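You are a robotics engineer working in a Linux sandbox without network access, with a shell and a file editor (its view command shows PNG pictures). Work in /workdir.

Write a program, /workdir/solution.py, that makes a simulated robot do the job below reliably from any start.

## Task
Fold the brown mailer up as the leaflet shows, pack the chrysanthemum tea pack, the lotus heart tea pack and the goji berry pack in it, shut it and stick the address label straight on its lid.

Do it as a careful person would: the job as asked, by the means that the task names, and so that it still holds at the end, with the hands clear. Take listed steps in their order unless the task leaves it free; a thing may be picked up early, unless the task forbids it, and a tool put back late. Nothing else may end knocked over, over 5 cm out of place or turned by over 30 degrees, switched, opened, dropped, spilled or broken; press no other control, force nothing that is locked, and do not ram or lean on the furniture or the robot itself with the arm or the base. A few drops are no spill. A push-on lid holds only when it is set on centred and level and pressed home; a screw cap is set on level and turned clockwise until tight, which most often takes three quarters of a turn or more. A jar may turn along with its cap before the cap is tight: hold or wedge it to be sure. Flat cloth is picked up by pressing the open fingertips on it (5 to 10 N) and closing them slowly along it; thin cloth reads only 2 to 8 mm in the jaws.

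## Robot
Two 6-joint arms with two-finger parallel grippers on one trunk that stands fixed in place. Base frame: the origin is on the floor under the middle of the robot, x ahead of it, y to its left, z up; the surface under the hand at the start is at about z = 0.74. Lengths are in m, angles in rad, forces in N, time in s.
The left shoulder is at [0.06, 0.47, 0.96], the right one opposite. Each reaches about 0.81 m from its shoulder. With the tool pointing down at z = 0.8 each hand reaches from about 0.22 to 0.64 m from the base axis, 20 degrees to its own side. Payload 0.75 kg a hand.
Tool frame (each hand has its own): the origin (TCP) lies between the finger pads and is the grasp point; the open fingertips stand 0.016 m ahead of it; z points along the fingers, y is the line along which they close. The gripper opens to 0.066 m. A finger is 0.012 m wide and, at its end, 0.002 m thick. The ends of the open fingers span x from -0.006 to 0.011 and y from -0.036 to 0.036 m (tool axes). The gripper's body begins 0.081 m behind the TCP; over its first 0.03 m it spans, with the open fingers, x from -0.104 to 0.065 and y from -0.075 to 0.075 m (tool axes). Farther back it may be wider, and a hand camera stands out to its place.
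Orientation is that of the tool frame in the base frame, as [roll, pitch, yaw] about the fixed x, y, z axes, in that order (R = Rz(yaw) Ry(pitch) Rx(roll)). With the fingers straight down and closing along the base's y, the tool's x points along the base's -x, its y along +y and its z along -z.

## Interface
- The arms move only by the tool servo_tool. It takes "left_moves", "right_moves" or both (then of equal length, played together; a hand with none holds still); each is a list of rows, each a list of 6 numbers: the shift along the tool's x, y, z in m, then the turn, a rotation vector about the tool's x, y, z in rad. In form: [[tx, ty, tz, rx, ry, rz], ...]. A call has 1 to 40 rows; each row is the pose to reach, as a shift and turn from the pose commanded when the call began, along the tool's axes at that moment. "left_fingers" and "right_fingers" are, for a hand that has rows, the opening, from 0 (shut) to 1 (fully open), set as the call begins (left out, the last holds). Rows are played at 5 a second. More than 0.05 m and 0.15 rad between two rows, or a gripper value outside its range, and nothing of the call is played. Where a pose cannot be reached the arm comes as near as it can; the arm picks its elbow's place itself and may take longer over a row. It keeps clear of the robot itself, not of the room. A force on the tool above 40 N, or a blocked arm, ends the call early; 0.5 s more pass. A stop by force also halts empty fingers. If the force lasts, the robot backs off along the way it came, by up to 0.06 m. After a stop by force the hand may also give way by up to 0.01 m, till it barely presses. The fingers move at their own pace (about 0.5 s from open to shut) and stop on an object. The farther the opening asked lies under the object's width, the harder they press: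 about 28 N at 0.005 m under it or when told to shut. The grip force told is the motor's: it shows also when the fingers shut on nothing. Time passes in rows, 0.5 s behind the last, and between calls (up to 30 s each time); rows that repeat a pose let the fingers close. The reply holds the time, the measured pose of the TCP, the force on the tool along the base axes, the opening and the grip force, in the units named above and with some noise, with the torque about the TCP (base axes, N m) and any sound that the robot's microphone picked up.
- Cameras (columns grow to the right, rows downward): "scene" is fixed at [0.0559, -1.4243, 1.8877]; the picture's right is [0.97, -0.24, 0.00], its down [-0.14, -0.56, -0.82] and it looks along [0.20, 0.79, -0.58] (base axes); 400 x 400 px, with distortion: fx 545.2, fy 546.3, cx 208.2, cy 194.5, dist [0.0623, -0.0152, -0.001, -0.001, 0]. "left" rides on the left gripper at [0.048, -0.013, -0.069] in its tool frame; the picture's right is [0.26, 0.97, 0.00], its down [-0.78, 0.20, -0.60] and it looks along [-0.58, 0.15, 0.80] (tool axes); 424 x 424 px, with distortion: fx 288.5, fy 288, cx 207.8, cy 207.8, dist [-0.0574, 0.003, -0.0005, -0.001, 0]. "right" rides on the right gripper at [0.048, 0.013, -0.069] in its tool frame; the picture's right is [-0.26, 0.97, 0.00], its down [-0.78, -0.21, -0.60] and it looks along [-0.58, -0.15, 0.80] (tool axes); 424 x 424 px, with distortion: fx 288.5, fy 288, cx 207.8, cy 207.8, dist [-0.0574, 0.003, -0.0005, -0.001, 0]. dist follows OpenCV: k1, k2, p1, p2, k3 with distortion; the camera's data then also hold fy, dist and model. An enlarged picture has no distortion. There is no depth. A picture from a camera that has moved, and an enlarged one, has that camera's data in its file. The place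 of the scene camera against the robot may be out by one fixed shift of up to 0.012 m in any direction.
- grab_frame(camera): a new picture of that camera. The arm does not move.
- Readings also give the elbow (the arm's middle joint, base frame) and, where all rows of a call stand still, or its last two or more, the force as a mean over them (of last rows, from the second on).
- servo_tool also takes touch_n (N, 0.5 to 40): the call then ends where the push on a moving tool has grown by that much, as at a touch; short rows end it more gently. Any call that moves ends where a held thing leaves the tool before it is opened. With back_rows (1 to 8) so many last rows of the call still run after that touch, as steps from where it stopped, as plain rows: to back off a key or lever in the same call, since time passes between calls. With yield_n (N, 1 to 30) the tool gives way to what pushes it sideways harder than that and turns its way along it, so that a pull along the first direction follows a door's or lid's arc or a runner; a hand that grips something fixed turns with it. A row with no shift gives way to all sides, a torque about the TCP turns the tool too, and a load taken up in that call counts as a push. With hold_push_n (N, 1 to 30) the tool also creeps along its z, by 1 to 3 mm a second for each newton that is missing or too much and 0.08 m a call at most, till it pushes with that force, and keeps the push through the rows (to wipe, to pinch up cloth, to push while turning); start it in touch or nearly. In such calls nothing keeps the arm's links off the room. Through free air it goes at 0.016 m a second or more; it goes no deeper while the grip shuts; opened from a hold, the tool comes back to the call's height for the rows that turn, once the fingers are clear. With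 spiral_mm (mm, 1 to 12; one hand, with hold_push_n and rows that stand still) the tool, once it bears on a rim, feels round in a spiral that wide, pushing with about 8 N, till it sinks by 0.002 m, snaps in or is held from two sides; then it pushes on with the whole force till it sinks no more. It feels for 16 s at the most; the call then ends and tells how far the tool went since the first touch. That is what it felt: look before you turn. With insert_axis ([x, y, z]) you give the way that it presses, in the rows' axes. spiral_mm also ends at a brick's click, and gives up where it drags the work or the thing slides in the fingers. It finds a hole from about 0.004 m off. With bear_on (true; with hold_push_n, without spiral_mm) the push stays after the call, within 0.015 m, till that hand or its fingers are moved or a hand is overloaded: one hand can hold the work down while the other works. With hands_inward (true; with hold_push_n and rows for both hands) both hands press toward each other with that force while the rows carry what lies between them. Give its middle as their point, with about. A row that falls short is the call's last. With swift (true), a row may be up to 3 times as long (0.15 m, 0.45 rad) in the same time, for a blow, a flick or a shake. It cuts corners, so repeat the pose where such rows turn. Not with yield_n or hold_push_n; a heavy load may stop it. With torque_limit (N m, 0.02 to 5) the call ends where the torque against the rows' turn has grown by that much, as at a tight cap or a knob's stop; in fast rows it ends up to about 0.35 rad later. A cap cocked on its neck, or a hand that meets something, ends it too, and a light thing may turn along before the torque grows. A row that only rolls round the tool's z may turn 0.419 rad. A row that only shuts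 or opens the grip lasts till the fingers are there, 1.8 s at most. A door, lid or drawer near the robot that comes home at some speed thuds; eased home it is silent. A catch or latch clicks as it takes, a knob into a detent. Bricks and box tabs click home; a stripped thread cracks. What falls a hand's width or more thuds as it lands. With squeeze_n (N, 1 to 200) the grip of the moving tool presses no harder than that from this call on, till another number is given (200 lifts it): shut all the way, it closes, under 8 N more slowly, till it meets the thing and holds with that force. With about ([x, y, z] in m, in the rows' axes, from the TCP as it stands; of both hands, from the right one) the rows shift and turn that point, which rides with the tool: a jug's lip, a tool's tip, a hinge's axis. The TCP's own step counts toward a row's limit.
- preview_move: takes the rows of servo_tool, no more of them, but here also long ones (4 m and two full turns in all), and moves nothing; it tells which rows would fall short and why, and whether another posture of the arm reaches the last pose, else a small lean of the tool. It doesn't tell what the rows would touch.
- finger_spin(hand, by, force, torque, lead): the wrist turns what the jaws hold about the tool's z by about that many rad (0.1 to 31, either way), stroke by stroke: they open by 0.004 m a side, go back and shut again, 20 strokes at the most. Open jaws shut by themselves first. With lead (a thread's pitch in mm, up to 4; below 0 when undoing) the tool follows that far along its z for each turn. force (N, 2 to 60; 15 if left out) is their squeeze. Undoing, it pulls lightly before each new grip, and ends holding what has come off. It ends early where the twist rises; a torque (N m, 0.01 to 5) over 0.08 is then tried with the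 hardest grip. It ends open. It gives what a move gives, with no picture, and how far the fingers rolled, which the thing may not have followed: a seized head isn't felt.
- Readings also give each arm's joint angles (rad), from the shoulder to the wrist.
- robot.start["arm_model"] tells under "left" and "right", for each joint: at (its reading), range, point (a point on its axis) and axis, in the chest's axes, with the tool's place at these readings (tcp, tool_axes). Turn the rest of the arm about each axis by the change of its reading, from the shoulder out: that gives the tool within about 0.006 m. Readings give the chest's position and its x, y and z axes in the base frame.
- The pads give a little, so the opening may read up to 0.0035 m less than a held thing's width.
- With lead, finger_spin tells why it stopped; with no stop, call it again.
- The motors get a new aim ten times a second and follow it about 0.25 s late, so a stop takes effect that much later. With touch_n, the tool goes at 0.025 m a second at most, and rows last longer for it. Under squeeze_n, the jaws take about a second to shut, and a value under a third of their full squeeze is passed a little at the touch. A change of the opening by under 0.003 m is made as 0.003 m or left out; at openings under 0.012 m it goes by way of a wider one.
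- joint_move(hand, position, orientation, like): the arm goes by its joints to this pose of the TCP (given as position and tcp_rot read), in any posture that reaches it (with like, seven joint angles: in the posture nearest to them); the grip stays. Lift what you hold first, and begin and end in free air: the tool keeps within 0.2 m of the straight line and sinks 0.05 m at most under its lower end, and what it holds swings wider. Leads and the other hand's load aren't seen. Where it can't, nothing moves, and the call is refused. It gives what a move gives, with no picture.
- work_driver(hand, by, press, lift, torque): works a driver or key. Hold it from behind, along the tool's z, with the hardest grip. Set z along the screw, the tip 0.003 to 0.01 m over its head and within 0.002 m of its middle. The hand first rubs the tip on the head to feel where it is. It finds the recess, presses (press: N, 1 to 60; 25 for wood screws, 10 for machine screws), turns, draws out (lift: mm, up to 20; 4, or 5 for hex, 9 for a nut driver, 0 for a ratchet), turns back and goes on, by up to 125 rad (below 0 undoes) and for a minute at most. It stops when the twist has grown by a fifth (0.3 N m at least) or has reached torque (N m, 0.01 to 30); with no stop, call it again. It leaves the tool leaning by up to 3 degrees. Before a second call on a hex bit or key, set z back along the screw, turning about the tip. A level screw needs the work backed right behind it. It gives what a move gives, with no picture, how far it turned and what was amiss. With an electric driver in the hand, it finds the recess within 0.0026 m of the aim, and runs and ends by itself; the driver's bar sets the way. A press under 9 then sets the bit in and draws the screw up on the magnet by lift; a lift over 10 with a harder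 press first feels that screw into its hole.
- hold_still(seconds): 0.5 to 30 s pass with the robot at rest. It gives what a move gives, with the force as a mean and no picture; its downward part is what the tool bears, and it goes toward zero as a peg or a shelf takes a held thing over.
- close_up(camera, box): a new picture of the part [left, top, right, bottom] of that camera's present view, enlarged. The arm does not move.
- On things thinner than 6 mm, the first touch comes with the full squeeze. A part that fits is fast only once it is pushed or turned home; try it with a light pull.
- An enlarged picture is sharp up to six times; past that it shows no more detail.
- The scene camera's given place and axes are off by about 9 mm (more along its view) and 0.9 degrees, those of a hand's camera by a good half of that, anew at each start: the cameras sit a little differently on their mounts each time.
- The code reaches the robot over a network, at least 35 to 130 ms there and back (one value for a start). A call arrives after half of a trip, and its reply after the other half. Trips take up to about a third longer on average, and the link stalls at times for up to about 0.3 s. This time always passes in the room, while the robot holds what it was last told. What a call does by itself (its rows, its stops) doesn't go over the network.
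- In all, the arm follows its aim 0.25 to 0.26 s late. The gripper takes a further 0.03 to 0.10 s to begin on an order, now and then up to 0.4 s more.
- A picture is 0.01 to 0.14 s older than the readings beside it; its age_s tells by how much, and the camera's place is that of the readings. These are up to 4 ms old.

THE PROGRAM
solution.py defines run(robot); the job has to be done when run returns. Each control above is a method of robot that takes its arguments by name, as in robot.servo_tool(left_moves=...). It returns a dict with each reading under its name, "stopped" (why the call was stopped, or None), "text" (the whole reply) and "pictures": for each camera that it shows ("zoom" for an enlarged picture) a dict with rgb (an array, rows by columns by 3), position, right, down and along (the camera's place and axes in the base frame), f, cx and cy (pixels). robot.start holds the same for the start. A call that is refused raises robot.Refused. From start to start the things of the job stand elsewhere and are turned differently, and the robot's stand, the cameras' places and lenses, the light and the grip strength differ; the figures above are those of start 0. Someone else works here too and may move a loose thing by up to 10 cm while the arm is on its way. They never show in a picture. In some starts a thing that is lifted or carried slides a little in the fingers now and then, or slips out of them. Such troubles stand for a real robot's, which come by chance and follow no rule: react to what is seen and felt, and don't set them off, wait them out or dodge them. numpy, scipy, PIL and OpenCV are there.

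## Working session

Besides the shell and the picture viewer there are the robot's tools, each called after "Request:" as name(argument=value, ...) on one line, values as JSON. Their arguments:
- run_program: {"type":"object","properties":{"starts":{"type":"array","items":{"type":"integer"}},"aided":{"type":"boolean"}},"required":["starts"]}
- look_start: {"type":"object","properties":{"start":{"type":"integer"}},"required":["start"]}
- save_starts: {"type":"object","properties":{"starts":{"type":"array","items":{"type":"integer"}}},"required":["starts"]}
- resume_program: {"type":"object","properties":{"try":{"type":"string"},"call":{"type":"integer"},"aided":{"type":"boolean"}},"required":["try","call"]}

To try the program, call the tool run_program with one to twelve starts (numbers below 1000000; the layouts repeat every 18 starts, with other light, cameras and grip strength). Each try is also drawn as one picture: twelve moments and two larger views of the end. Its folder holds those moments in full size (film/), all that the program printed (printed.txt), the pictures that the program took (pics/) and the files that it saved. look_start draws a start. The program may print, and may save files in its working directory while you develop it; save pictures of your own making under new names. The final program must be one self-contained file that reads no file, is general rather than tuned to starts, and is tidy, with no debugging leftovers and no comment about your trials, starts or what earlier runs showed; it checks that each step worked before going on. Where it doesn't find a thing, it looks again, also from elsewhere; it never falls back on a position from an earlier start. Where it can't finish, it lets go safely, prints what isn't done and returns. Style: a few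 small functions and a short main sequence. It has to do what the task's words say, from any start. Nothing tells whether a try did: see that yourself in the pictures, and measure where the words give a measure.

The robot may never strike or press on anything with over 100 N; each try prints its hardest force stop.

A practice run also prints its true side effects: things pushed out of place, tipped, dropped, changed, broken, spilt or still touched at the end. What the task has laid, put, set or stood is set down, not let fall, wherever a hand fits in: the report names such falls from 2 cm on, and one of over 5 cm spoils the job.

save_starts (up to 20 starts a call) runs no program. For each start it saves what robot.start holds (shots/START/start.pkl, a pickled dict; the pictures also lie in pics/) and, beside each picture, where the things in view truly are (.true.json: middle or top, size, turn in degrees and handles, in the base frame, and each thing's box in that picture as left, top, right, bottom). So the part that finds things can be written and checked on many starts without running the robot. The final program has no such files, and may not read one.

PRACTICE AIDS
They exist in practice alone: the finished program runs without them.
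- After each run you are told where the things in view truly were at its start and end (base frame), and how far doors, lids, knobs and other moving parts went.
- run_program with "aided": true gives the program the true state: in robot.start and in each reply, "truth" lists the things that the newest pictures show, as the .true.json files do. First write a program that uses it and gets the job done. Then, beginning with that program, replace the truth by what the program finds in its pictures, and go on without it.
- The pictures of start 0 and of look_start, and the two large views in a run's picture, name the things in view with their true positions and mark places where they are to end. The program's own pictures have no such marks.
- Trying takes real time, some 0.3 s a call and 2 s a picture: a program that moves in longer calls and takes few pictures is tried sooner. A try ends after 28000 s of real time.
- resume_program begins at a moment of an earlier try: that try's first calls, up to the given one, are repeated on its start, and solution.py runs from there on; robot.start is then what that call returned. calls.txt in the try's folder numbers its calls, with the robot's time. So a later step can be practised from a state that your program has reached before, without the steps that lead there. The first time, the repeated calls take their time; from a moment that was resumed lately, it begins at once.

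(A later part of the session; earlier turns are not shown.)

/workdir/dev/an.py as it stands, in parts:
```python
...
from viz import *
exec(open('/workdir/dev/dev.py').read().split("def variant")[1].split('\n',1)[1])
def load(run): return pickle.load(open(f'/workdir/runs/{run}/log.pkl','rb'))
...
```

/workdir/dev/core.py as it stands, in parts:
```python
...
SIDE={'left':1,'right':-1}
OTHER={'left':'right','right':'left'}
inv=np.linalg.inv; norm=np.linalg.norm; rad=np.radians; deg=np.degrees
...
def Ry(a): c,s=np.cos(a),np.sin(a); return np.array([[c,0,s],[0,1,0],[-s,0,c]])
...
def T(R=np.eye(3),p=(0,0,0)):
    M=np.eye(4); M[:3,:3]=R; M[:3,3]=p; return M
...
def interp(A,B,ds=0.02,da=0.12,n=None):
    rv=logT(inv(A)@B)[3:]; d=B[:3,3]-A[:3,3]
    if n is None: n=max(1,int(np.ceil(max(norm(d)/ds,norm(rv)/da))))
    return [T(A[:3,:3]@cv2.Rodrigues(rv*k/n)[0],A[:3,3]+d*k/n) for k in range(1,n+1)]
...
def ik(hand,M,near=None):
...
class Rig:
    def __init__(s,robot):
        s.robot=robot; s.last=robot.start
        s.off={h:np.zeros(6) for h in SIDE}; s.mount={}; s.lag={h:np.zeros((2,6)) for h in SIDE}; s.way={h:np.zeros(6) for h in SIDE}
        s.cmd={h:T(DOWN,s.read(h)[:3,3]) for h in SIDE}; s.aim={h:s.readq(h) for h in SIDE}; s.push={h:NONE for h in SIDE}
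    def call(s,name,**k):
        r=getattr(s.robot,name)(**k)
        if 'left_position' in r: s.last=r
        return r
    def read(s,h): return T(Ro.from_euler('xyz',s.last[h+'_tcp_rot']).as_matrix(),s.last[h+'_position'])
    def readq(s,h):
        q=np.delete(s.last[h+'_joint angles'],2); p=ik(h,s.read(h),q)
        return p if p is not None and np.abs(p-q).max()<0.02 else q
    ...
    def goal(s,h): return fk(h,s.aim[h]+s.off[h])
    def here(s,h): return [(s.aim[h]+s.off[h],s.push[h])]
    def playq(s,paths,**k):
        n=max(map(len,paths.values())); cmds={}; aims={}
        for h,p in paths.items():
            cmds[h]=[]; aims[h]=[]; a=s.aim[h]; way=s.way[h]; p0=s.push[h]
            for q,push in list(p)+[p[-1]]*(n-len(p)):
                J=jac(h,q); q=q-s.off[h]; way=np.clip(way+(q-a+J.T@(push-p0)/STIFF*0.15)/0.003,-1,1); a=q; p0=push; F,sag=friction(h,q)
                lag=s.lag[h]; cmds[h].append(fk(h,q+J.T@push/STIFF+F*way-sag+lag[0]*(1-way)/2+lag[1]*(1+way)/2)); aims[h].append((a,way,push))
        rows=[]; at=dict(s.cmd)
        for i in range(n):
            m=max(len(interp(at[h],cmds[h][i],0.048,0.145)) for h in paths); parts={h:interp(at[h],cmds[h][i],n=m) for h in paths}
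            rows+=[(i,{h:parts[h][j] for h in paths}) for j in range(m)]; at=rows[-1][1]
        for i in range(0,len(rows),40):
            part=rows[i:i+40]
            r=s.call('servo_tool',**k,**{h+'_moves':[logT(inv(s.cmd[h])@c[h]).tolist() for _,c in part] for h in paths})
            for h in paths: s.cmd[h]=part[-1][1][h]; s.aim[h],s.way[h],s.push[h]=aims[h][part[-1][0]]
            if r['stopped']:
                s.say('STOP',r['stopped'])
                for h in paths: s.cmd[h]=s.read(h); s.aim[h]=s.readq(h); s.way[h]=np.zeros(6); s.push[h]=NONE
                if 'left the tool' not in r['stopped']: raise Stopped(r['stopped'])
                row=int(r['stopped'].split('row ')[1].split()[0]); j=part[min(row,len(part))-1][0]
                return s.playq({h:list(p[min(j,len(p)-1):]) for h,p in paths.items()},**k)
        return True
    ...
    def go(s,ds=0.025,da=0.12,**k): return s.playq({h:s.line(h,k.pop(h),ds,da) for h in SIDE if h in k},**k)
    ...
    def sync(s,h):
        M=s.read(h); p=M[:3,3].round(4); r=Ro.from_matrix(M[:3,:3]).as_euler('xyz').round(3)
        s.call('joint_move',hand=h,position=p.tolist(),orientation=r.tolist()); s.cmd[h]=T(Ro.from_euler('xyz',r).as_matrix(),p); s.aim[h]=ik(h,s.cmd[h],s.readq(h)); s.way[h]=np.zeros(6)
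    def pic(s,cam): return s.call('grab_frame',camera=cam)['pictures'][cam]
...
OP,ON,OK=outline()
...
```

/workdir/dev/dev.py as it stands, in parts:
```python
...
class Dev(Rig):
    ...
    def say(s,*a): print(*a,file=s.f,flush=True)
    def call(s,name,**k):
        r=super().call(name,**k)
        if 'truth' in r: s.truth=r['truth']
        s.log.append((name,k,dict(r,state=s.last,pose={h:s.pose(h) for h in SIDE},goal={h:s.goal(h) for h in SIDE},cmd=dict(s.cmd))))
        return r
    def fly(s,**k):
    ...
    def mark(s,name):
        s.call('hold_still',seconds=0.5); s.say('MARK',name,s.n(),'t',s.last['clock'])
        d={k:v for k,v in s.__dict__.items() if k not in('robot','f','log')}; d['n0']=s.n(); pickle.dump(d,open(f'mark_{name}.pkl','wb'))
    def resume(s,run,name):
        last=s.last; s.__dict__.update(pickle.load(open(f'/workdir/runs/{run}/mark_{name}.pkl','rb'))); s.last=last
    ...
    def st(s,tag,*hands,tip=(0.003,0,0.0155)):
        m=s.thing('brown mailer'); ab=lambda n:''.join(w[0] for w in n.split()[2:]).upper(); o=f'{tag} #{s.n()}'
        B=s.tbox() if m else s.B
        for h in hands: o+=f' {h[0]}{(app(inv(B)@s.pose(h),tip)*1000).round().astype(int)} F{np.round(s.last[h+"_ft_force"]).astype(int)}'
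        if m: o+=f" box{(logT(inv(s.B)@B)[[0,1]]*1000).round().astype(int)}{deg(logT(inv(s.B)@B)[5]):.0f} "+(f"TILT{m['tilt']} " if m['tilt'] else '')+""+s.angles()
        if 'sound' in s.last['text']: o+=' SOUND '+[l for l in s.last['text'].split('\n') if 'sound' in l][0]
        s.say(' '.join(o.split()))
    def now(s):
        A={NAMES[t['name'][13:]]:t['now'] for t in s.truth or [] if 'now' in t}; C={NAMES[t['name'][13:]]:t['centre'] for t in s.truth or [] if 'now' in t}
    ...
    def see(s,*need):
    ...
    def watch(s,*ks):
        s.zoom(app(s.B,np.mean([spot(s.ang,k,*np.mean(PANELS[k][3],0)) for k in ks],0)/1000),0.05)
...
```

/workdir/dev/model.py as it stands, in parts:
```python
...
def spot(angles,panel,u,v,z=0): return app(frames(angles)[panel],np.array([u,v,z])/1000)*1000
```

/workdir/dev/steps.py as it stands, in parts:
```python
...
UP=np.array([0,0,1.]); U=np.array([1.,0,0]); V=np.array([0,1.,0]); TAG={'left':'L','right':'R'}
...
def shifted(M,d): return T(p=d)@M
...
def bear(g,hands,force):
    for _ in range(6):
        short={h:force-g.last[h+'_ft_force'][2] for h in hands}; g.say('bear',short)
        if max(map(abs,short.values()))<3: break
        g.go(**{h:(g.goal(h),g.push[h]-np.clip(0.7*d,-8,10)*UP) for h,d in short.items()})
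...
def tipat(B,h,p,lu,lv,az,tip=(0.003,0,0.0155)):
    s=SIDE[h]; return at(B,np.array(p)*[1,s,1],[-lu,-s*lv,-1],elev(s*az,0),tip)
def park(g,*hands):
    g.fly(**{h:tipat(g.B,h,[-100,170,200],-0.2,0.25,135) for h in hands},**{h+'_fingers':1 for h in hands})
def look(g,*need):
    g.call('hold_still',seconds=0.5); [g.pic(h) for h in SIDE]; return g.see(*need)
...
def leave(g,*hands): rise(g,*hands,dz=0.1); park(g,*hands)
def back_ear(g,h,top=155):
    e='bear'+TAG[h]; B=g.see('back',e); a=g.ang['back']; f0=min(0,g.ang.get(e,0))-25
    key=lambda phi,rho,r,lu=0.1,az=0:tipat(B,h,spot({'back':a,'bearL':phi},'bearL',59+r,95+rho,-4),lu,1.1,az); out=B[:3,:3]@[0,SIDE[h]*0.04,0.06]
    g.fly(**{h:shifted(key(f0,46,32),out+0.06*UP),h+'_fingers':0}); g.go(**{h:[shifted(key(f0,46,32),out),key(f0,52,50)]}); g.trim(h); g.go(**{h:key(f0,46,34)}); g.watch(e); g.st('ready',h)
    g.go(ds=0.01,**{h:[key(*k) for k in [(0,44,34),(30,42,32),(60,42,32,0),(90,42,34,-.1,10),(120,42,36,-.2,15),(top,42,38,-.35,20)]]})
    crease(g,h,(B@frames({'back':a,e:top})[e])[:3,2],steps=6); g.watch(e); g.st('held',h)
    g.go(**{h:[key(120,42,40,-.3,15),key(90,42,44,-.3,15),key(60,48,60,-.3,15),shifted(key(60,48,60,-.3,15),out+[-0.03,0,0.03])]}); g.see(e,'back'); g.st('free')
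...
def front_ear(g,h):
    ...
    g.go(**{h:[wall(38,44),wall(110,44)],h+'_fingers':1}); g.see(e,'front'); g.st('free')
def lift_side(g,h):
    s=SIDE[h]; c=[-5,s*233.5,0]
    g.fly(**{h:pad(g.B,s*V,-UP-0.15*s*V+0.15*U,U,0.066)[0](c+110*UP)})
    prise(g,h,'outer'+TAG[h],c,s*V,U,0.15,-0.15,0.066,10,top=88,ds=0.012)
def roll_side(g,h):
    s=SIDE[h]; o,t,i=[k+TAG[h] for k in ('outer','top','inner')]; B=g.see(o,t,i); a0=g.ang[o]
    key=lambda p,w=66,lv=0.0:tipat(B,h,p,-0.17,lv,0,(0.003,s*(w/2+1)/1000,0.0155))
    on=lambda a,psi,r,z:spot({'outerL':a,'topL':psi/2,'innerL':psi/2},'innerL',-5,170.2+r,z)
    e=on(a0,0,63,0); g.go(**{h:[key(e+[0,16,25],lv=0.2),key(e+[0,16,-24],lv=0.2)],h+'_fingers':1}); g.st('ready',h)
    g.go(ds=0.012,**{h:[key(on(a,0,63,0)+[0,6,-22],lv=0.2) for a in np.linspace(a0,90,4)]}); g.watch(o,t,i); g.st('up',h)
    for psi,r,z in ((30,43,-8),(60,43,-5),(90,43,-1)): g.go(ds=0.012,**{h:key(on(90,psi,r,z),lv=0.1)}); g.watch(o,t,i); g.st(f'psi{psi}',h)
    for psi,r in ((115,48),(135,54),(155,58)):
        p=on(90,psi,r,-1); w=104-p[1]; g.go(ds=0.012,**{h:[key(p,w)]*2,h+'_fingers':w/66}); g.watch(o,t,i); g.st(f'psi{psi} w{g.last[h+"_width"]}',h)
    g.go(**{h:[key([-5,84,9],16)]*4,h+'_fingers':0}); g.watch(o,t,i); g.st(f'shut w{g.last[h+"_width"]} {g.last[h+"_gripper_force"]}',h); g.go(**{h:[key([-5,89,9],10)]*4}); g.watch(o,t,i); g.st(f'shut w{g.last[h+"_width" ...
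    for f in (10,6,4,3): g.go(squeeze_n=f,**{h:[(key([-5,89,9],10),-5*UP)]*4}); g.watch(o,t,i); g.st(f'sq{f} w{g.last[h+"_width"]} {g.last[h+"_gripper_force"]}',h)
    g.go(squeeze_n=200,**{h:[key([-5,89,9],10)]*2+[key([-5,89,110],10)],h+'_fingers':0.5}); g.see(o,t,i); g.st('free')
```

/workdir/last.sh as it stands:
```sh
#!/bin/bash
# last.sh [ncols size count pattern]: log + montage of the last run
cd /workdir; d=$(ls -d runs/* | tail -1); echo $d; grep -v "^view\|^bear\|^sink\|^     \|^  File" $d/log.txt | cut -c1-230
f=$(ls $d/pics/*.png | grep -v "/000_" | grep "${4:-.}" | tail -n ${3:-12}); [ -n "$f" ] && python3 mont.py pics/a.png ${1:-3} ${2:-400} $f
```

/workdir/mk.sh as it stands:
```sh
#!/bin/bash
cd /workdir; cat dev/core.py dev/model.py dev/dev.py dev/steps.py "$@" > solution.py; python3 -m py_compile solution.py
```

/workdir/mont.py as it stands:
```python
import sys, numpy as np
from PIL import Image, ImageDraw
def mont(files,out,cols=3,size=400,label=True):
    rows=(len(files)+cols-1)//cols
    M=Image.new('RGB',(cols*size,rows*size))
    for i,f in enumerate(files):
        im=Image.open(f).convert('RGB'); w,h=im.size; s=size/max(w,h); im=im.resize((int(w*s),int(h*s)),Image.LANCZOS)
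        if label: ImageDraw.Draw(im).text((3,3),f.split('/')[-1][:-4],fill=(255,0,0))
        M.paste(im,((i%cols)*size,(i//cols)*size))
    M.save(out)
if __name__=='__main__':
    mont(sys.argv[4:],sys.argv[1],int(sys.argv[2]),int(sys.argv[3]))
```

```bash
cd /workdir && cat > dev/lg.py <<'E'
import pickle,sys,numpy as np,glob
np.set_printoptions(precision=1,suppress=True,linewidth=200)
d=sys.argv[1] if len(sys.argv)>1 else sorted(glob.glob('runs/*'))[-1]
L=pickle.load(open(d+'/log.pkl','rb')); h=sys.argv[2] if len(sys.argv)>2 else 'left'
for i,(n,k,r) in enumerate(L[1:],1):
    if n in('servo_tool','hold_still'):
        nx=L[min(i+1,len(L)-1)][2]
        print(i,n[:5],len(k.get(h+'_moves',[])),r['pose'][h][:3,3]*1000,'err',(r['pose'][h][:3,3]-nx['goal'][h][:3,3])*1000,'cmd',(nx['cmd'][h][:3,3]-nx['goal'][h][:3,3])*1000,r['state'][h+'_ft_force'],[l[:150] for l in r['text'].split('\n') if not l.startswith(('left_','right_','chest','clock'))])
E
python3 dev/lg.py runs/045_start3 | cut -c1-330; python3 dev/lg.py | cut -c1-330
```

```text
1 servo 19 [323.5  66.1 905.8] err [0.4 1.9 1. ] cmd [-1.9 -4.   5.9] [-3.9, 6.4, -1.5] ["left joints allow a turn about the tool's z of: [0.873, -5.061]"]
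2 servo 5 [322.8  67.9 795.9] err [-0.3  3.7  1.1] cmd [-4.5  0.5  1.1] [0.5, -2.2, 1.4] ["left joints allow a turn about the tool's z of: [1.047, -5.061]"]
3 servo 1 [323.4  68.  790. ] err [ 0.3  3.8 -4.8] cmd [-2.3 -3.7  0.6] [-3.7, 5.5, 1.2] ["left joints allow a turn about the tool's z of: [1.047, -5.061]"]
4 servo 1 [323.3  63.5 797.1] err [ 0.2 -0.7  2.4] cmd [  0.4 -13.1  26.8] [0.4, 0.7, -2.0] ["left joints allow a turn about the tool's z of: [1.047, -4.887]"]
5 servo 1 [323.1  61.4 796.6] err [-0.  -2.8  1.9] cmd [-2.2 -7.6  6.3] [-2.7, 6.3, 0.7] ["left joints allow a turn about the tool's z of: [1.047, -5.061]"]
6 servo 1 [323.4  61.3 795.3] err [ 0.3 -2.9  0.5] cmd [-4.3 -4.2  2.9] [2.0, -1.9, 1.5] ["left joints allow a turn about the tool's z of: [1.047, -5.061]"]
9 servo 6 [323.2  62.  794.5] err [ 0.1 -2.2 -0.3] cmd [-4.3 -4.2  2.9] [-0.1, -0.6, 7.1] ["left joints allow a turn about the tool's z of: [1.047, -5.061]"]
11 servo 7 [327.3  56.8 788.7] err [ 4.2 -7.4 21.9] cmd [-4.2 -4.4  3. ] [-4.4, 7.3, 23.8] ["left joints allow a turn about the tool's z of: [1.047, -4.887]", 'heard: click, click']
15 servo 4 [320.6  61.6 794.8] err [-2.5 -2.6  0. ] cmd [ -2.8 -11.   21.2] [1.4, -3.4, -2.6] ["left joints allow a turn about the tool's z of: [1.047, -5.061]"]
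17 servo 6 [321.1  61.8 797.1] err [-2.  -2.4  2.3] cmd [ -2.8 -11.   21.2] [3.8, -6.3, 0.6] ["left joints allow a turn about the tool's z of: [1.047, -5.061]"]
19 servo 7 [325.5  57.7 784. ] err [ 2.4 -6.5 17.2] cmd [-4.2 -4.4  3. ] [-2.8, 3.4, 17.5] ["left joints allow a turn about the tool's z of: [1.047, -4.887]"]
23 servo 4 [320.3  63.  791.7] err [-2.8 -1.2 -3.1] cmd [ -2.8 -11.   21.2] [-0.9, 0.5, -3.1] ["left joints allow a turn about the tool's z of: [1.047, -5.061]"]
25 servo 6 [321.2  62.2 794.3] err [-1.9 -2.  -0.5] cmd [ -2.8 -11.   21.2] [0.2, -0.8, -0.1] ["left joints allow a turn about the tool's z of: [1.047, -5.061]"]
27 servo 7 [326.3  54.7 791.7] err [ 3.2 -9.5 24.9] cmd [-4.2 -4.4  3. ] [-6.9, 6.4, 28.5] ["left joints allow a turn about the tool's z of: [1.047, -4.887]"]
31 servo 4 [325.7  56.  791.8] err [ 2.6 -8.2 -3. ] cmd [ -2.8 -11.   21.2] [-1.3, 2.9, -0.2] ["left hand out of reach, approached as far as the arm can: row 1 (row 1: the arm can't take that pose from this posture; short by 0.0 m and 0.052 rad)", "left joints allow a turn about the tool's z of: [1.047, -4.887]"]
33 servo 6 [316.1  72.6 858.2] err [ -7.    8.4 -46.6] cmd [-5.5 -7.2 20.5] [-0.5, 0.4, -3.1] ["left joints allow a turn about the tool's z of: [1.047, -5.061]"]
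34 servo 19 [227.9 147.2 909.5] err [ -4.6   6.7 -46.2] cmd [-5.  -2.6  9.8] [3.0, -5.1, 0.5] ["left joints allow a turn about the tool's z of: [3.491, -2.618]"]
35 hold_ 0 [227.4 147.5 909. ] err [ -5.1   7.  -46.7] cmd [-5.  -2.6  9.8] [3.7, -4.4, 0.1] []
40 hold_ 0 [227.  147.6 909. ] err [ -5.5   7.1 -46.7] cmd [-5.  -2.6  9.8] [3.0, -5.2, -0.6] []
1 servo 19 [339.7  69.1 859.1] err [ -5.    7.7 -45.7] cmd [-3.9 -5.   4.6] [-4.0, 6.1, -0.7] ["left joints allow a turn about the tool's z of: [0.873, -5.061]"]
2 servo 3 [350.4  55.3 823.3] err [  5.7  -6.1 -11.5] cmd [-4.4 -4.4  3. ] [-6.6, 7.8, 30.4] ["left joints allow a turn about the tool's z of: [1.047, -5.061]"]
3 servo 1 [350.6  55.3 823. ] err [  5.9  -6.1 -11.8] cmd [-3.8 -5.6  5.1] [-6.2, 8.2, 37.8] ["left joints allow a turn about the tool's z of: [0.873, -5.061]"]
4 servo 1 [350.4  55.3 823.1] err [  5.7  -6.1 -11.7] cmd [-4.3 -7.9 10.5] [-4.6, 8.0, 22.3] ["left joints allow a turn about the tool's z of: [0.873, -5.061]"]
5 servo 1 [350.3  55.3 823.2] err [  5.6  -6.1 -11.6] cmd [ -3.2 -11.5  27.1] [5.3, -3.8, 14.8] ["left joints allow a turn about the tool's z of: [0.873, -5.061]"]
6 servo 1 [350.3  55.4 823.2] err [  5.6  -6.  -11.6] cmd [ -3.9 -12.2  28.5] [3.6, -2.2, 13.0] ["left joints allow a turn about the tool's z of: [0.873, -5.061]"]
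7 servo 3 [349.9  55.  824. ] err [  5.2  -6.4 -10.8] cmd [ -3.9 -12.2  28.5] [-1.5, 2.0, -0.9] ["left joints allow a turn about the tool's z of: [0.873, -5.061]", 'stops so far: 1, the hardest at 42 N', 'stopped in row 3 (left hand): the force on the tool passed its limit at 42 N (the readings are from after the stop); the comm
```

```bash
cd /workdir && python3 - <<'E'
import pickle,glob
for d in sorted(glob.glob('runs/0[1-4]*')):
    try: L=pickle.load(open(d+'/log.pkl','rb'))
    except Exception as e: continue
    for i,(n,k,r) in enumerate(L):
        if not isinstance(r,dict) or 'text' not in r: continue
        for l in r['text'].split('\n'):
            if 'heard' in l or 'out of reach' in l: print(d[5:],i,l[:170], r.get('heard'))
print(L[1][2].keys())
E
```

```text
013_start21 54 right hand out of reach, approached as far as the arm can: row 7 (row 7: the arm would meet the robot's body; short by 0.028 m and 0.035 rad) None
013_start21 55 right hand out of reach, approached as far as the arm can: row 1 (row 1: the arm would meet the robot's body; short by 0.017 m and 0.017 rad) None
013_start21 56 right hand out of reach, approached as far as the arm can: row 1 (row 1: the arm would meet the robot's body; short by 0.005 m and 0.017 rad) None
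013_start21 59 right hand out of reach, approached as far as the arm can: row 2 (row 2: the arm would meet the robot's body; short by 0.004 m and 0.0 rad) None
013_start3 54 right hand out of reach, approached as far as the arm can: row 7 (row 7: the arm would meet the robot's body; short by 0.018 m and 0.0 rad) None
013_start3 55 right hand out of reach, approached as far as the arm can: row 1 (row 1: the arm would meet the robot's body; short by 0.018 m and 0.017 rad) None
013_start3 56 right hand out of reach, approached as far as the arm can: row 1 (row 1: the arm would meet the robot's body; short by 0.009 m and 0.017 rad) None
013_start3 59 right hand out of reach, approached as far as the arm can: row 2 (row 2: the arm would meet the robot's body; short by 0.005 m and 0.0 rad) None
013_start39 54 right hand out of reach, approached as far as the arm can: row 6 (row 6: the arm would meet the robot's body; short by 0.007 m and 0.0 rad) None
013_start39 55 right hand out of reach, approached as far as the arm can: row 1 (row 1: the arm would meet the robot's body; short by 0.01 m and 0.017 rad) None
013_start39 56 right hand out of reach, approached as far as the arm can: row 1 (row 1: the arm would meet the robot's body; short by 0.006 m and 0.017 rad) None
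014_start3 49 right hand out of reach, approached as far as the arm can: row 2 (row 2: the arm would meet the robot's body; short by 0.014 m and 0.0 rad) None
014_start3 50 right hand out of reach, approached as far as the arm can: row 1 (row 1: the arm would meet the robot's body; short by 0.025 m and 0.035 rad) None
045_start3 11 heard: click, click click, click
045_start3 31 left hand out of reach, approached as far as the arm can: row 1 (row 1: the arm can't take that pose from this posture; short by 0.0 m and 0.052 rad) None
dict_keys(['stopped', 'text', 'clock', 'left_position', 'left_tcp_rot', 'left_ft_force', 'left_moment', 'left_width', 'left_gripper_force', 'left_joint angles', 'left_elbow', 'right_position', 'right_tcp_rot', 'right_ft_force', 'right_moment', 'right_width', 'right_gripper_force', 'right_joint angles', 'right_elbow', "left joints allow a turn about the tool's z of", 'chest position', 'chest axes', 'truth', 'pictures', 'state', 'pose', 'goal', 'cmd'])
```

```bash
cd /workdir
python3 - <<'E'
import re
p='/workdir/dev/core.py'; s=open(p).read()
s=s.replace("""        if 'left_position' in r: s.last=r
        return r""","""        if 'left_position' in r: s.last=r
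        s.clicks+=str(r.get('heard')).count('click')
        return r""").replace("s.robot=robot; s.last=robot.start\n","s.robot=robot; s.last=robot.start; s.clicks=0\n")
s=s.replace("""            if r['stopped']:
""","""            if 'out of reach' in r['text'] and not r['stopped']:
                s.say('SHORT',[l for l in r['text'].split('\\n') if 'out of reach' in l]); [s.sync(h) for h in paths]
            if r['stopped']:
""").replace("s.aim[h]=ik(h,s.cmd[h],s.readq(h)); s.way[h]=np.zeros(6)","s.aim[h]=ik(h,s.cmd[h],s.readq(h)); s.way[h]=np.zeros(6); s.push[h]=NONE")
open(p,'w').write(s)
p='/workdir/dev/dev.py'; s=open(p).read()
s=s.replace("""        if 'sound' in s.last['text']: o+=' SOUND '+[l for l in s.last['text'].split('\\n') if 'sound' in l][0]
""","").replace("        if 'truth' in r: s.truth=r['truth']\n","        if 'truth' in r: s.truth=r['truth']\n        if r.get('heard'): s.say('HEARD',r['heard'])\n")
open(p,'w').write(s)
p='/workdir/dev/steps.py'; s=open(p).read()
i=s.index("    g.go(**{h:[key([-5,84,9],16)]*4")
s=s[:i]+'''    g.clicks=0
    for z in (24,30,36):
        pinch=lambda z:tipat(B,h,[-5,95,z],-0.17,0,0)
        g.go(squeeze_n=12,**{h:[pinch(z)]*5,h+'_fingers':0}); g.watch(o,t,i); g.st(f'shut w{g.last[h+"_width"]} {g.last[h+"_gripper_force"]}',h)
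        for f in (6,12,18):
            if g.clicks<2: g.go(ds=0.004,**{h:[(pinch(z-f/2),-f*UP)]*2}); g.watch(o,t,i); g.st(f'down{f}',h)
        if g.clicks>1: break
        g.go(squeeze_n=3,**{h:[pinch(z-9)]*4+[pinch(z+6)]})
    g.go(squeeze_n=200,**{h:[pinch(z-9)]*2+[pinch(90)],h+'_fingers':0.4}); g.see(o,t,i); g.st('free')
    top=lambda z:tipat(g.B,h,[0,93,z],-0.17,0,0)
    g.go(**{h:[top(90)]*2+[top(78)],h+'_fingers':0}); g.go(ds=0.004,**{h:[top(68),(top(68),-10*UP)]}); g.st('top',h); g.go(**{h:[top(72),top(130)]}); g.see(o,t,i); g.st('free')
def clamp(g,h,force=20,u=-10):
    H=lambda z:tipat(g.B,h,[u,95,z],-0.17,0,0)
    g.fly(**{h:H(130),h+'_fingers':0.45}); g.go(**{h:H(14)}); g.go(ds=0.006,**{h:[H(5),(H(5),-6*UP)]}); g.go(**{h:g.here(h) and [(H(5),-6*UP)]*3,h+'_fingers':0}); bear(g,[h],force); g.st('clamp',h)
def unclamp(g,h):
    M=g.goal(h); g.go(**{h:[M]*2+[shifted(M,0.11*UP)],h+'_fingers':0.45})
'''
open(p,'w').write(s)
E
cat > dev/e.py <<'E'
def main(g):
    g.resume('041_start3','liftL'); g.clicks=0; h='left'; roll_side(g,h); park(g,h); leave(g,'right'); look(g); g.mark('sideL')
    h='right'; clamp(g,'left'); g.see(); front_ear(g,h); park(g,h); g.mark('fearR'); back_ear(g,h); park(g,h); g.mark('earsR'); lift_side(g,h); g.mark('liftR'); roll_side(g,h); park(g,h); g.mark('sideR')
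E
./mk.sh dev/e.py
```

```text
(no output)
```

Request:
resume_program(try="041_start3", call=226, aided=true)

```text
start 3: the program ran to its end; ended at 484 s after 148 calls; force stops 0; side effects: tp box is still touched; tp box left side is still touched; tp box left inner is still touched; picture: runs/047_start3/film.png
truly, at the start (base frame, m): brown mailer middle [0.328, -0.001, 0.741], turned -94.0 degrees; chrysanthemum tea pack middle [0.521, 0.203, 0.756], turned -4.0 degrees; brown mailer inside top [0.332, -0.001, 0.743], turned -94.0 degrees; lotus heart tea pack middle [0.532, 0.29, 0.756], turned -11.0 degrees; goji berry pack middle [0.543, 0.378, 0.756], turned -5.0 degrees; address label middle [0.382, -0.39, 0.815], turned -79.0 degrees; brown mailer left inner wall middle [0.34, 0.201, 0.742], turned to -0.0 degrees (shut 90.0, open 0.0); brown mailer left wall top middle [0.338, 0.165, 0.742], turned to -0.0 degrees (shut 90.0, open 0.0); brown mailer left outer wall middle [0.336, 0.13, 0.741], turned to 0.0 degrees (shut 90.0, open 0.0); brown mailer right front ear middle [0.23, -0.117, 0.741], turned to -0.0 degrees (shut 90.0, open 0.0); brown mailer right outer wall middle [0.32, -0.132, 0.741], turned to 0.0 degrees (shut 90.0, open 0.0); brown mailer front wall middle [0.237, 0.005, 0.741], turned to 0.0 degrees (shut 90.0, open 0.0); brown mailer right wall top middle [0.318, -0.168, 0.741], turned to -0.0 degrees (shut 90.0, open 0.0); brown mailer left back ear middle [0.425, 0.114, 0.741], turned to 0.0 degrees (shut 90.0, open 0.0); brown mailer left front ear middle [0.245, 0.125, 0.741], turned to -0.0 degrees (shut 90.0, open 0.0); brown mailer right inner wall middle [0.316, -0.203, 0.741], turned to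 -0.0 degrees (shut 90.0, open 0.0)
truly, at the end (base frame, m): brown mailer middle [0.325, -0.031, 0.741], turned -90.0 degrees; chrysanthemum tea pack middle [0.521, 0.203, 0.756], turned -4.0 degrees; brown mailer inside top [0.329, -0.03, 0.743], turned -90.0 degrees; lotus heart tea pack middle [0.532, 0.29, 0.756], turned -11.0 degrees; goji berry pack middle [0.543, 0.378, 0.756], turned -5.0 degrees; address label middle [0.382, -0.39, 0.815], turned -79.0 degrees; brown mailer left front ear middle [0.291, 0.064, 0.773], turned to 89.6 degrees (shut 90.0, open 0.0); brown mailer left inner wall middle [0.325, 0.061, 0.774], turned to 86.9 degrees (shut 90.0, open 0.0); brown mailer left outer wall middle [0.325, 0.068, 0.774], turned to 90.0 degrees (shut 90.0, open 0.0); brown mailer left wall top middle [0.325, 0.064, 0.806], turned to 93.6 degrees (shut 90.0, open 0.0); brown mailer front wall middle [0.266, -0.031, 0.774], turned to 88.6 degrees (shut 90.0, open 0.0); brown mailer back wall middle [0.385, -0.03, 0.774], turned to 88.3 degrees (shut 90.0, open 0.0); brown mailer right lid wing middle [0.391, -0.141, 0.864], turned to -1.3 degrees (shut 90.0, open 0.0); brown mailer left lid wing middle [0.388, 0.081, 0.864], turned to 1.2 degrees (shut 90.0, open 0.0); brown mailer lid middle [0.389, -0.03, 0.864], turned to -1.4 degrees (shut 90.0, open 0.0); brown mailer right inner wall middle [0.326, -0.233, 0.742], turned to 0.1 degrees (shut 90.0, open 0.0)
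truly, parts that move: brown mailer left inner wall turns from 90 (shut) to 0 (open) degrees: -0 at the start, -0 to 109.7 on the way, 86.9 at the end; brown mailer left wall top turns from 90 (shut) to 0 (open) degrees: -0 at the start, -0 to 96.2 on the way, 93.6 at the end; brown mailer left outer wall turns from 90 (shut) to 0 (open) degrees: 0 at the start, 0 to 90.4 on the way, 90 at the end; brown mailer right front ear turns from 90 (shut) to 0 (open) degrees: -0 at the start, -18.6 to 155.1 on the way, 89.9 at the end; brown mailer right outer wall turns from 90 (shut) to 0 (open) degrees: 0 at the start, 0 to 5.4 on the way, 0 at the end; brown mailer front wall turns from 90 (shut) to 0 (open) degrees: 0 at the start, 0 to 88.6 on the way, 88.6 at the end; brown mailer right wall top turns from 90 (shut) to 0 (open) degrees: -0 at the start, -0.2 to 0.1 on the way, -0.1 at the end; brown mailer left back ear turns from 90 (shut) to 0 (open) degrees: 0 at the start, 0 to 90 on the way, 89.6 at the end
```

```bash
cd /workdir && ./last.sh 4 400 8 "zoom" | cut -c1-170 | tail -75
```

```text
runs/047_start3
ready #228 l[ -6 262 45] F[ 1 -1 2] box[0 0]0 back=83 bearR=-18 fearR=-19 front=87 lid=2 outerL=34 topL=2
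up #230 l[ -6 141 106] F[-3 6 0] box[0 0]0 back=81 bearR=-18 fearL=89 fearR=-19 front=87 innerL=5 lid=3 outerL=84 topL=7
psi30 #232 l[ -5 119 111] F[-3 8 0] box[0 0]0 TILT1 back=82 bearR=-18 fearL=90 fearR=-19 front=86 innerL=8 lid=3 outerL=90 topL=10
psi60 #234 l[-4 98 94] F[-3 7 1] box[0 0]0 back=81 bearR=-18 fearL=90 fearR=-19 front=87 innerL=13 lid=3 outerL=90 topL=39
psi90 #236 l[-3 84 70] F[-4 7 3] box[0 0]0 back=83 bearL=90 bearR=-18 fearL=90 fearR=-19 front=87 innerL=12 outerL=90 topL=74
psi115 w0.0558 #238 l[-3 76 53] F[-2 7 3] box[0 0]0 back=84 bearL=90 bearR=-18 fearL=90 fearR=-19 front=87 innerL=24 outerL=90 topL=87
psi135 w0.0518 #240 l[-5 78 33] F[ 2 -2 4] box[0 0]0 back=85 bearL=90 bearR=-18 fearL=89 fearR=-19 front=87 innerL=40 outerL=89 topL=92
psi155 w0.039 #242 l[-7 84 16] F[ 2 -4 4] box[0 0]0 back=85 bearL=90 bearR=-18 fearL=90 fearR=-19 front=87 innerL=57 outerL=90 topL=96
shut w0.0255 7.5 #244 l[-8 86 28] F[ 1 -10 0] box[0 0]0 TILT4 back=80 bearL=89 bearR=-18 fearL=89 fearR=-19 front=79 innerL=70 outerL=89 outerR=4 topL=93
down6 #246 l[-7 92 17] F[ 1 -9 2] box[-2 1]1 back=86 bearL=89 bearR=-18 fearL=90 fearR=-19 front=86 innerL=96 outerL=89 topL=75
down12 #248 l[-7 93 16] F[-2 -6 14] box[-2 1]1 back=86 bearL=90 bearR=-18 fearL=90 fearR=-19 front=87 innerL=101 outerL=89 topL=73
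down18 #250 l[-7 93 14] F[-2 -2 18] box[-2 1]1 back=86 bearL=90 bearR=-18 fearL=90 fearR=-19 front=87 innerL=101 outerL=89 topL=72
shut w0.0102 11.0 #253 l[-8 93 29] F[-1 -4 -1] box[-1 1]1 TILT6 back=79 bearL=90 bearR=-19 fearL=90 fearR=-19 front=79 innerL=110 outerL=90 outerR=5 topL=69
down6 #255 l[-9 95 17] F[-2 0 1] box[0 1]0 TILT2 back=85 bearL=90 bearR=-18 fearL=90 fearR=-19 front=83 innerL=104 outerL=90 outerR=2 topL=76
down12 #257 l[-8 96 11] F[-1 -3 0] box[-1 1]0 back=87 bearL=90 bearR=-18 fearL=90 fearR=-19 front=88 innerL=102 outerL=90 topL=78
HEARD click, click
down18 #259 l[-8 96 9] F[ 0 -5 10] box[-1 1]0 back=87 bearL=90 bearR=-18 fearL=90 fearR=-19 front=88 innerL=100 outerL=90 topL=81
free #261 box[0 0]0 back=89 bearL=90 fearL=90 fearR=-19 front=88 innerL=99 lid=-2 outerL=90 topL=80
top #263 l[-1 91 67] F[ 0 -5 16] box[0 0]0 back=89 bearL=90 fearL=90 fearR=-19 front=89 innerL=90 outerL=90 topL=91
free #265 box[0 0]0 back=88 bearR=-18 fearL=90 fearR=-19 front=87 innerL=86 outerL=90 topL=93
MARK sideL 273 t 355.9
clamp #278 l[-10 95 4] F[ 0 -2 20] box[0 1]0 back=88 bearL=90 fearL=90 fearR=-19 front=88 innerL=87 outerL=90 topL=94
ready #283 r[ -64 -127 31] F[0 1 2] box[0 0]0 back=89 bearL=90 fearL=90 fearR=-19 front=88 innerL=87 outerL=90 topL=94
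0 #284 r[ -41 -135 30] F[-4 -3 2] box[0 0]0 back=89 bearL=90 fearL=90 front=88 innerL=87 outerL=90 topL=94
30 #285 r[ -23 -130 29] F[-5 -3 2] box[1 0]0 back=89 bearL=90 bearR=-18 fearL=90 fearR=31 front=88 innerL=87 outerL=90 topL=94
60 #286 r[ -10 -120 30] F[-5 -4 0] box[1 0]0 back=89 bearL=90 bearR=-18 fearL=90 fearR=59 front=88 innerL=87 outerL=90 topL=94
100 #287 r[ 3 -95 35] F[-4 -8 1] box[1 0]0 back=88 bearL=90 bearR=-18 fearL=90 fearR=102 front=88 innerL=87 lid=-4 outerL=90 topL=94 wingR=-4
half #289 box[1 0]0 back=88 bearL=90 bearR=-18 fearL=90 fearR=56 front=88 innerL=87 lid=-3 outerL=90 topL=94
ready #290 r[ -80 -137 41] F[1 2 2] box[1 0]0 back=90 bearL=90 fearL=90 fearR=56 front=88 innerL=87 outerL=90 topL=94
60 #291 r[ -63 -119 42] F[-3 -4 2] box[1 0]0 back=90 bearL=90 fearL=90 fearR=64 front=88 innerL=87 outerL=90 topL=94
90 #292 r[ -52 -101 44] F[-3 -5 1] box[1 0]0 back=90 bearL=90 fearL=90 fearR=90 front=88 innerL=87 outerL=90 topL=94
130 #293 r[-58 -73 43] F[-3 -6 1] box[1 0]0 back=88 bearL=90 fearL=90 fearR=129 front=88 innerL=87 outerL=90 topL=94
held #296 r[-51 -59 42] F[-4 -5 0] box[1 0]0 back=88 bearL=90 fearL=90 fearR=155 front=89 innerL=87 outerL=90 topL=94
free #298 box[0 0]0 back=88 bearL=90 fearL=90 fearR=90 front=89 innerL=87 outerL=90 topL=94
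MARK fearR 300 t 397.5
unseen {'bearR'}
ready #314 r[ 95 -125 36] F[1 0 1] box[0 0]0 back=89 bearL=90 bearR=-18 front=89 innerL=87 lid=-2 outerL=90 topL=94
held #322 r[ 37 -57 41] F[-1 0 2] box[0 0]0 back=88 bearL=90 bearR=157 fearR=90 front=90 innerL=87 outerL=90 topL=94
free #324 box[0 0]0 back=88 bearL=90 bearR=91 fearR=90 front=89 innerL=87 outerL=90 topL=94
MARK earsR 326 t 429.9
prise outerR 0.0 #328 box[0 0]0 back=88 bearL=90 front=89 innerL=87 outerL=90 topL=94
load #334 r[ -8 -240 0] F[-2 -7 2] box[0 0]0 back=89 bearL=90 bearR=91 fearR=90 front=89 innerL=87 outerL=90 topL=94
top #335 r[ -8 -107 132] F[-4 -5 0] box[0 0]0 back=88 bearL=90 fearR=90 front=89 innerL=87 outerL=90 topL=94
unseen {'outerR'}
prise outerR 0.0 #341 box[0 0]0 back=88 fearL=90 front=89 innerL=87 outerL=90 topL=94
load #345 r[ -5 -232 0] F[ -2 -12 4] box[0 0]0 back=89 bearR=91 fearL=90 fearR=90 front=89 innerL=87 outerL=90 topL=94
top #346 r[ -6 -104 132] F[-3 -6 -1] box[0 0]0 back=88 fearL=90 fearR=90 front=89 innerL=87 outerL=90 topL=94
unseen {'outerR'}
prise outerR 0.0 #352 box[0 0]0 back=88 fearL=90 front=89 innerL=87 outerL=90 topL=94
load #354 r[ -6 -241 0] F[-10 -26 25] box[0 0]0 back=88 fearL=90 fearR=90 front=89 innerL=87 outerL=90 topL=94
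top #355 r[ -8 -104 134] F[-4 -6 -1] box[0 0]0 back=88 fearL=90 fearR=90 front=89 innerL=87 outerL=90 topL=94
unseen {'outerR'}
prise outerR 0.0 #361 box[0 0]0 back=88 fearL=90 front=89 innerL=87 outerL=90 topL=94
load #364 r[ -6 -231 1] F[ -4 -13 3] box[0 0]0 back=88 bearR=91 fearL=90 fearR=90 front=89 innerL=87 outerL=90 topL=94
top #365 r[ -7 -105 134] F[-3 -5 -1] box[0 0]0 back=88 fearL=90 fearR=90 front=89 innerL=87 outerL=90 topL=94
MARK liftR 367 t 483.7
unseen {'topR', 'outerR'}
Traceback (most recent call last):
<run_path>.Unreachable: right [ 0.33 -0.31  0.77] [ 0.46  0.25  2.44  0.45  0.24 -3.11]
```

```bash
cd /workdir && grep -A6 "^prise outerL" runs/041_start3/log.txt | cut -c1-150 | head; grep "^load\|^prise\|^top" runs/0{23,24,31,32}_start3/log.txt | cut -c1-120 | head -30; python3 dev/lg.py runs/047_start3 right | cut -c1-120 | awk '$1>=100 && $1<=142'; grep -l hold_push dev/*.py
```

```text
prise outerL -0.0 #219 box[0 0]0 back=85 bearR=-19 fearL=89 fearR=-19 front=87 lid=2
load #222 l[ -4 233 1] F[-3 15 7] box[0 0]0 back=87 bearL=83 bearR=-19 fearL=89 fearR=-19 front=87
top #223 l[ -6 106 131] F[-4 7 -2] box[0 0]0 back=84 bearR=-18 fearR=-19 front=87 innerL=8 outerL=79 topL=10
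prise outerL 34.0 #225 box[0 0]0 back=84 bearR=-18 fearR=-19 front=87 lid=2 outerL=34 topL=2
MARK liftL 226 t 312.3
ready #228 l[ -6 262 46] F[ 1 -2 2] box[0 0]0 back=83 bearR=-18 fearR=-19 front=87 lid=2 outerL=34 topL=2
up #230 l[ -6 141 105] F[-2 5 0] box[0 0]0 back=81 bearR=-18 fearL=89 fearR=-19 front=87 innerL=5 lid=3 outerL=84 topL=7
psi30 #232 l[ -5 119 110] F[-4 8 1] box[0 0]0 TILT1 back=82 bearR=-18 fearL=90 fearR=-19 front=86 innerL=8 lid=3 outerL=90 topL=11
psi60 #234 l[-4 97 94] F[-4 7 1] box[0 0]0 back=84 bearL=90 fearL=90 fearR=-19 front=87 innerL=13 outerL=90 topL=40
psi90 #236 l[-3 84 71] F[-3 6 3] box[0 0]0 back=83 bearL=90 bearR=-18 fearL=90 fearR=-19 front=87 innerL=12 outerL=90 topL=73
runs/023_start3/log.txt:prise back -0.0 #38 box[0 0]0
runs/023_start3/log.txt:load #44 r[ 225 -103 0] F[14 2 1] box[0 0]0
runs/023_start3/log.txt:top #45 r[ 38 -103 165] F[ 5 4 -1] box[-1 0]0 back=2
runs/023_start3/log.txt:prise back 2.2 #47 box[0 0]0 back=2
runs/023_start3/log.txt:load #53 r[ 226 -100 0] F[13 0 1] box[0 0]0 back=2
runs/023_start3/log.txt:top #54 r[ 37 -99 158] F[7 4 0] box[0 0]0 back=94 lid=9 wingR=4
runs/023_start3/log.txt:prise back 35.6 #56 box[0 0]0 back=36
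runs/032_start3/log.txt:prise front 0.4 #79 box[0 0]0 back=33
runs/032_start3/log.txt:load #85 r[-125 -25 1] F[-10 -4 3] box[2 1]1 back=33
runs/032_start3/log.txt:top #86 r[-82 -25 63] F[-3 -6 0] box[5 0]2 back=34 front=3
runs/032_start3/log.txt:prise front 2.9 #88 box[0 0]0 back=34 front=3
runs/032_start3/log.txt:load #94 r[-123 -22 2] F[-14 -6 3] box[0 0]0 back=34 front=4
runs/032_start3/log.txt:top #95 r[-86 -24 58] F[-8 -8 -1] box[3 0]1 back=34 front=67
runs/032_start3/log.txt:prise front 30.6 #97 box[0 0]0 back=34 front=31
100 hold_ 0 [ 233.6 -202.4  954.2] err [-1.1 -0.8 -1.5] cmd [-1.8 -9.6  8.4] [0.4, 0.4, -2.9] []
101 servo 18 [ 327.9 -230.7  871.7] err [-2.3  0.3  1.5] cmd [-2.9 -7.9  3.8] [-3.5, -2.7, 1.0] ["right joints allow a t
103 servo 5 [ 330.5 -236.8  771.5] err [0.2 1.2 3.3] cmd [-7.6 -8.8  0.9] [0.5, 1.8, 1.6] ["right joints allow a turn ab
104 servo 1 [ 329.6 -237.6  767.2] err [-0.7  0.5 -1.1] cmd [-8.  -9.9 -2.3] [0.1, 0.8, 1.9] ["right joints allow a turn
105 servo 1 [ 331.5 -237.8  767.9] err [ 1.1  0.3 -0.4] cmd [ 1.3 -3.5 12.6] [-2.5, -1.2, -3.4] ["right joints allow a t
106 servo 1 [ 331.7 -236.2  769.8] err [1.3 1.8 1.6] cmd [-3.5 -4.2 11.3] [1.3, 0.6, -3.4] ["right joints allow a turn a
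107 servo 1 [ 329.  -237.7  766.9] err [-1.3  0.4 -1.4] cmd [ -9.8 -10.   -2. ] [1.4, 1.9, 2.2] ["right joints allow a t
108 servo 8 [ 328.1 -237.1  760.3] err [-2.1 -6.   0.1] cmd [-5.5  2.3  4.2] [-1.5, -7.0, 2.0] ["right joints allow a tu
109 servo 20 [ 324.7 -104.2  892.6] err [-2.8 -2.2 -4.3] cmd [-3.9 -9.   0.5] [-3.5, -4.7, -0.3] ["right joints allow a 
110 servo 7 [ 328.6 -238.9  907.9] err [-1.7  0.2 -0.5] cmd [ -6.7 -11.8   7.6] [3.1, 2.4, 0.1] ["right joints allow a t
116 servo 7 [ 328.9 -239.2  768.8] err [-1.5 -1.1  0.6] cmd [ -9.5 -10.8  -2. ] [1.5, 1.0, 2.2] ["right joints allow a t
117 servo 1 [ 328.3 -238.8  766.3] err [-2.  -0.7 -1.9] cmd [-5.1 -7.4 -1.1] [-2.2, -1.8, 1.7] ["right joints allow a tu
118 servo 1 [ 330.5 -238.3  768.9] err [ 0.2 -0.3  0.7] cmd [ 1.4 -2.2 12.9] [-0.5, -0.6, -3.7] ["right joints allow a t
119 servo 8 [ 329.6 -229.5  760.7] err [-0.6  1.6  0.4] cmd [-4.   3.5  4.9] [-2.3, -12.3, 3.8] ["right joints allow a t
120 servo 20 [ 326.3 -101.5  892. ] err [-1.1  0.5 -4.9] cmd [-3.1 -8.   1.5] [-3.2, -5.8, -1.4] ["right joints allow a 
121 servo 7 [ 331.3 -239.4  908.8] err [ 0.9 -0.3  0.4] cmd [ -4.7 -11.2   8.6] [4.3, 3.2, 0.1] ["right joints allow a t
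127 servo 7 [ 331.2 -238.1  767.7] err [ 0.8 -0.  -0.5] cmd [-7.6 -9.8 -1.5] [1.2, 1.6, 1.1] ["right joints allow a turn
128 servo 8 [ 329.9 -238.7  760.2] err [-0.3 -7.7 -0.1] cmd [-4.   3.5  4.9] [-9.8, -25.8, 25.3] ["right joints allow a 
129 servo 20 [ 324.7 -102.1  894.1] err [-2.8 -0.1 -2.8] cmd [-3.1 -8.   1.5] [-3.8, -6.1, -1.2] ["right joints allow a 
130 servo 7 [ 330.2 -238.5  910.3] err [-0.2  0.5  1.9] cmd [ -4.7 -11.2   8.6] [3.6, 3.4, 0.0] ["right joints allow a t
136 servo 7 [ 330.8 -238.3  766.7] err [ 0.5 -0.3 -1.6] cmd [-7.6 -9.8 -1.5] [1.5, 1.1, 2.4] ["right joints allow a turn
137 servo 1 [ 330.4 -237.9  768.3] err [0.1 0.2 0.1] cmd [-3.2 -6.1 10.3] [2.6, 2.0, -3.4] ["right joints allow a turn a
138 servo 8 [ 329.2 -229.1  760.9] err [-1.   2.   0.6] cmd [-3.6  3.9  6.4] [-4.1, -12.7, 2.8] ["right joints allow a t
139 servo 20 [ 325.3 -102.4  894.7] err [-2.2 -0.4 -2.2] cmd [-3.  -7.7  3.8] [-2.7, -5.1, -0.9] ["right joints allow a 
140 servo 7 [ 329.6 -240.7  907.5] err [-0.8 -1.7 -0.9] cmd [ -5.6 -11.9   8.4] [3.8, 3.7, -0.3] ["right joints allow a 
141 hold_ 0 [ 329.2 -241.8  907.4] err [-1.1 -2.8 -0.9] cmd [ -5.6 -11.9   8.4] [3.7, 3.3, 0.2] []
```

```bash
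cd /workdir
python3 - <<'E'
p='/workdir/dev/steps.py'; s=open(p).read()
i=s.index("def lift_side"); j=s.index("    for psi,r,z in ((30,43,-8)")
s=s[:i]+'''def pitched(B,a): c=np.array([0.0605,0,0]); return B@T(Ry(rad(a)),c-Ry(rad(a))@c)
def roll_side(g,h,tilt=22):
    s=SIDE[h]; o,t,i=[k+TAG[h] for k in ('outer','top','inner')]; B=g.see(); k=OTHER[h]; held=g.goal(k); F=g.push[k]
    key=lambda p,w=66,lv=0.0:tipat(B,h,p,-0.17,lv,0,(0.003,s*(w/2+1)/1000,0.0155))
    on=lambda a,psi,r,z:spot({'outerL':a,'topL':psi/2,'innerL':psi/2},'innerL',-5,170.2+r,z)
    g.fly(**{h:key([-25,252,110],lv=0.6),h+'_fingers':1}); g.go(**{k:[pitched(B,a)@inv(B)@held for a in np.linspace(0,tilt,5)]}); g.see(); g.st('tilted',k); g.pic(h)
    g.go(**{h:[key([-25,252,12],lv=0.6),key([-25,212,12],lv=0.6)]}); g.watch(o,t,i); g.st('under',h)
    g.go(**{k:[pitched(B,a)@inv(B)@held for a in np.linspace(tilt,0,5)]+[(held,F)],h:[key([-25,210,z],lv=0.6) for z in np.linspace(12,30,6)]}); g.see(o); g.st('lowered',h,k)
    g.go(ds=0.015,**{h:[key(on(a,0,42,-3),lv=np.interp(a,[20,90],[0.6,0.2])) for a in np.linspace(25,88,6)]}); g.watch(o,t,i); g.st('up',h)
'''+s[j:]
s=s.replace("for z in (24,30,36):","for z in (18,24,30):").replace("g.go(squeeze_n=12,**{h:[pinch(z)]*5","g.go(squeeze_n=15,**{h:[pinch(z)]*7")
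i=s.index("def clamp")
s=s[:i]+'''def clamp(g,h,force=15):
    B=g.see('front'); a=g.ang['front']; H=lambda r:tipat(B,h,spot({'front':a},'front',-59-r,40,1.5),-np.tan(rad(90-a)),0.45,-90)
    g.fly(**{h:H(130),h+'_fingers':0.45}); g.go(**{h:H(38)}); g.go(squeeze_n=200,**{h:[H(38)]*4,h+'_fingers':0}); bear(g,[h],force); g.st('clamp',h)
def unclamp(g,h):
    M=g.goal(h); g.go(**{h:[M]*3+[shifted(M,0.09*UP)],h+'_fingers':0.45})
'''
open(p,'w').write(s)
E
cat > dev/e.py <<'E'
def main(g):
    g.resume('047_start3','earsR'); unclamp(g,'left'); park(g,'left'); clamp(g,'left'); h='right'
    roll_side(g,h); park(g,h); unclamp(g,'left'); park(g,'left'); look(g); g.mark('sideR')
E
./mk.sh dev/e.py
```

```text
(no output)
```

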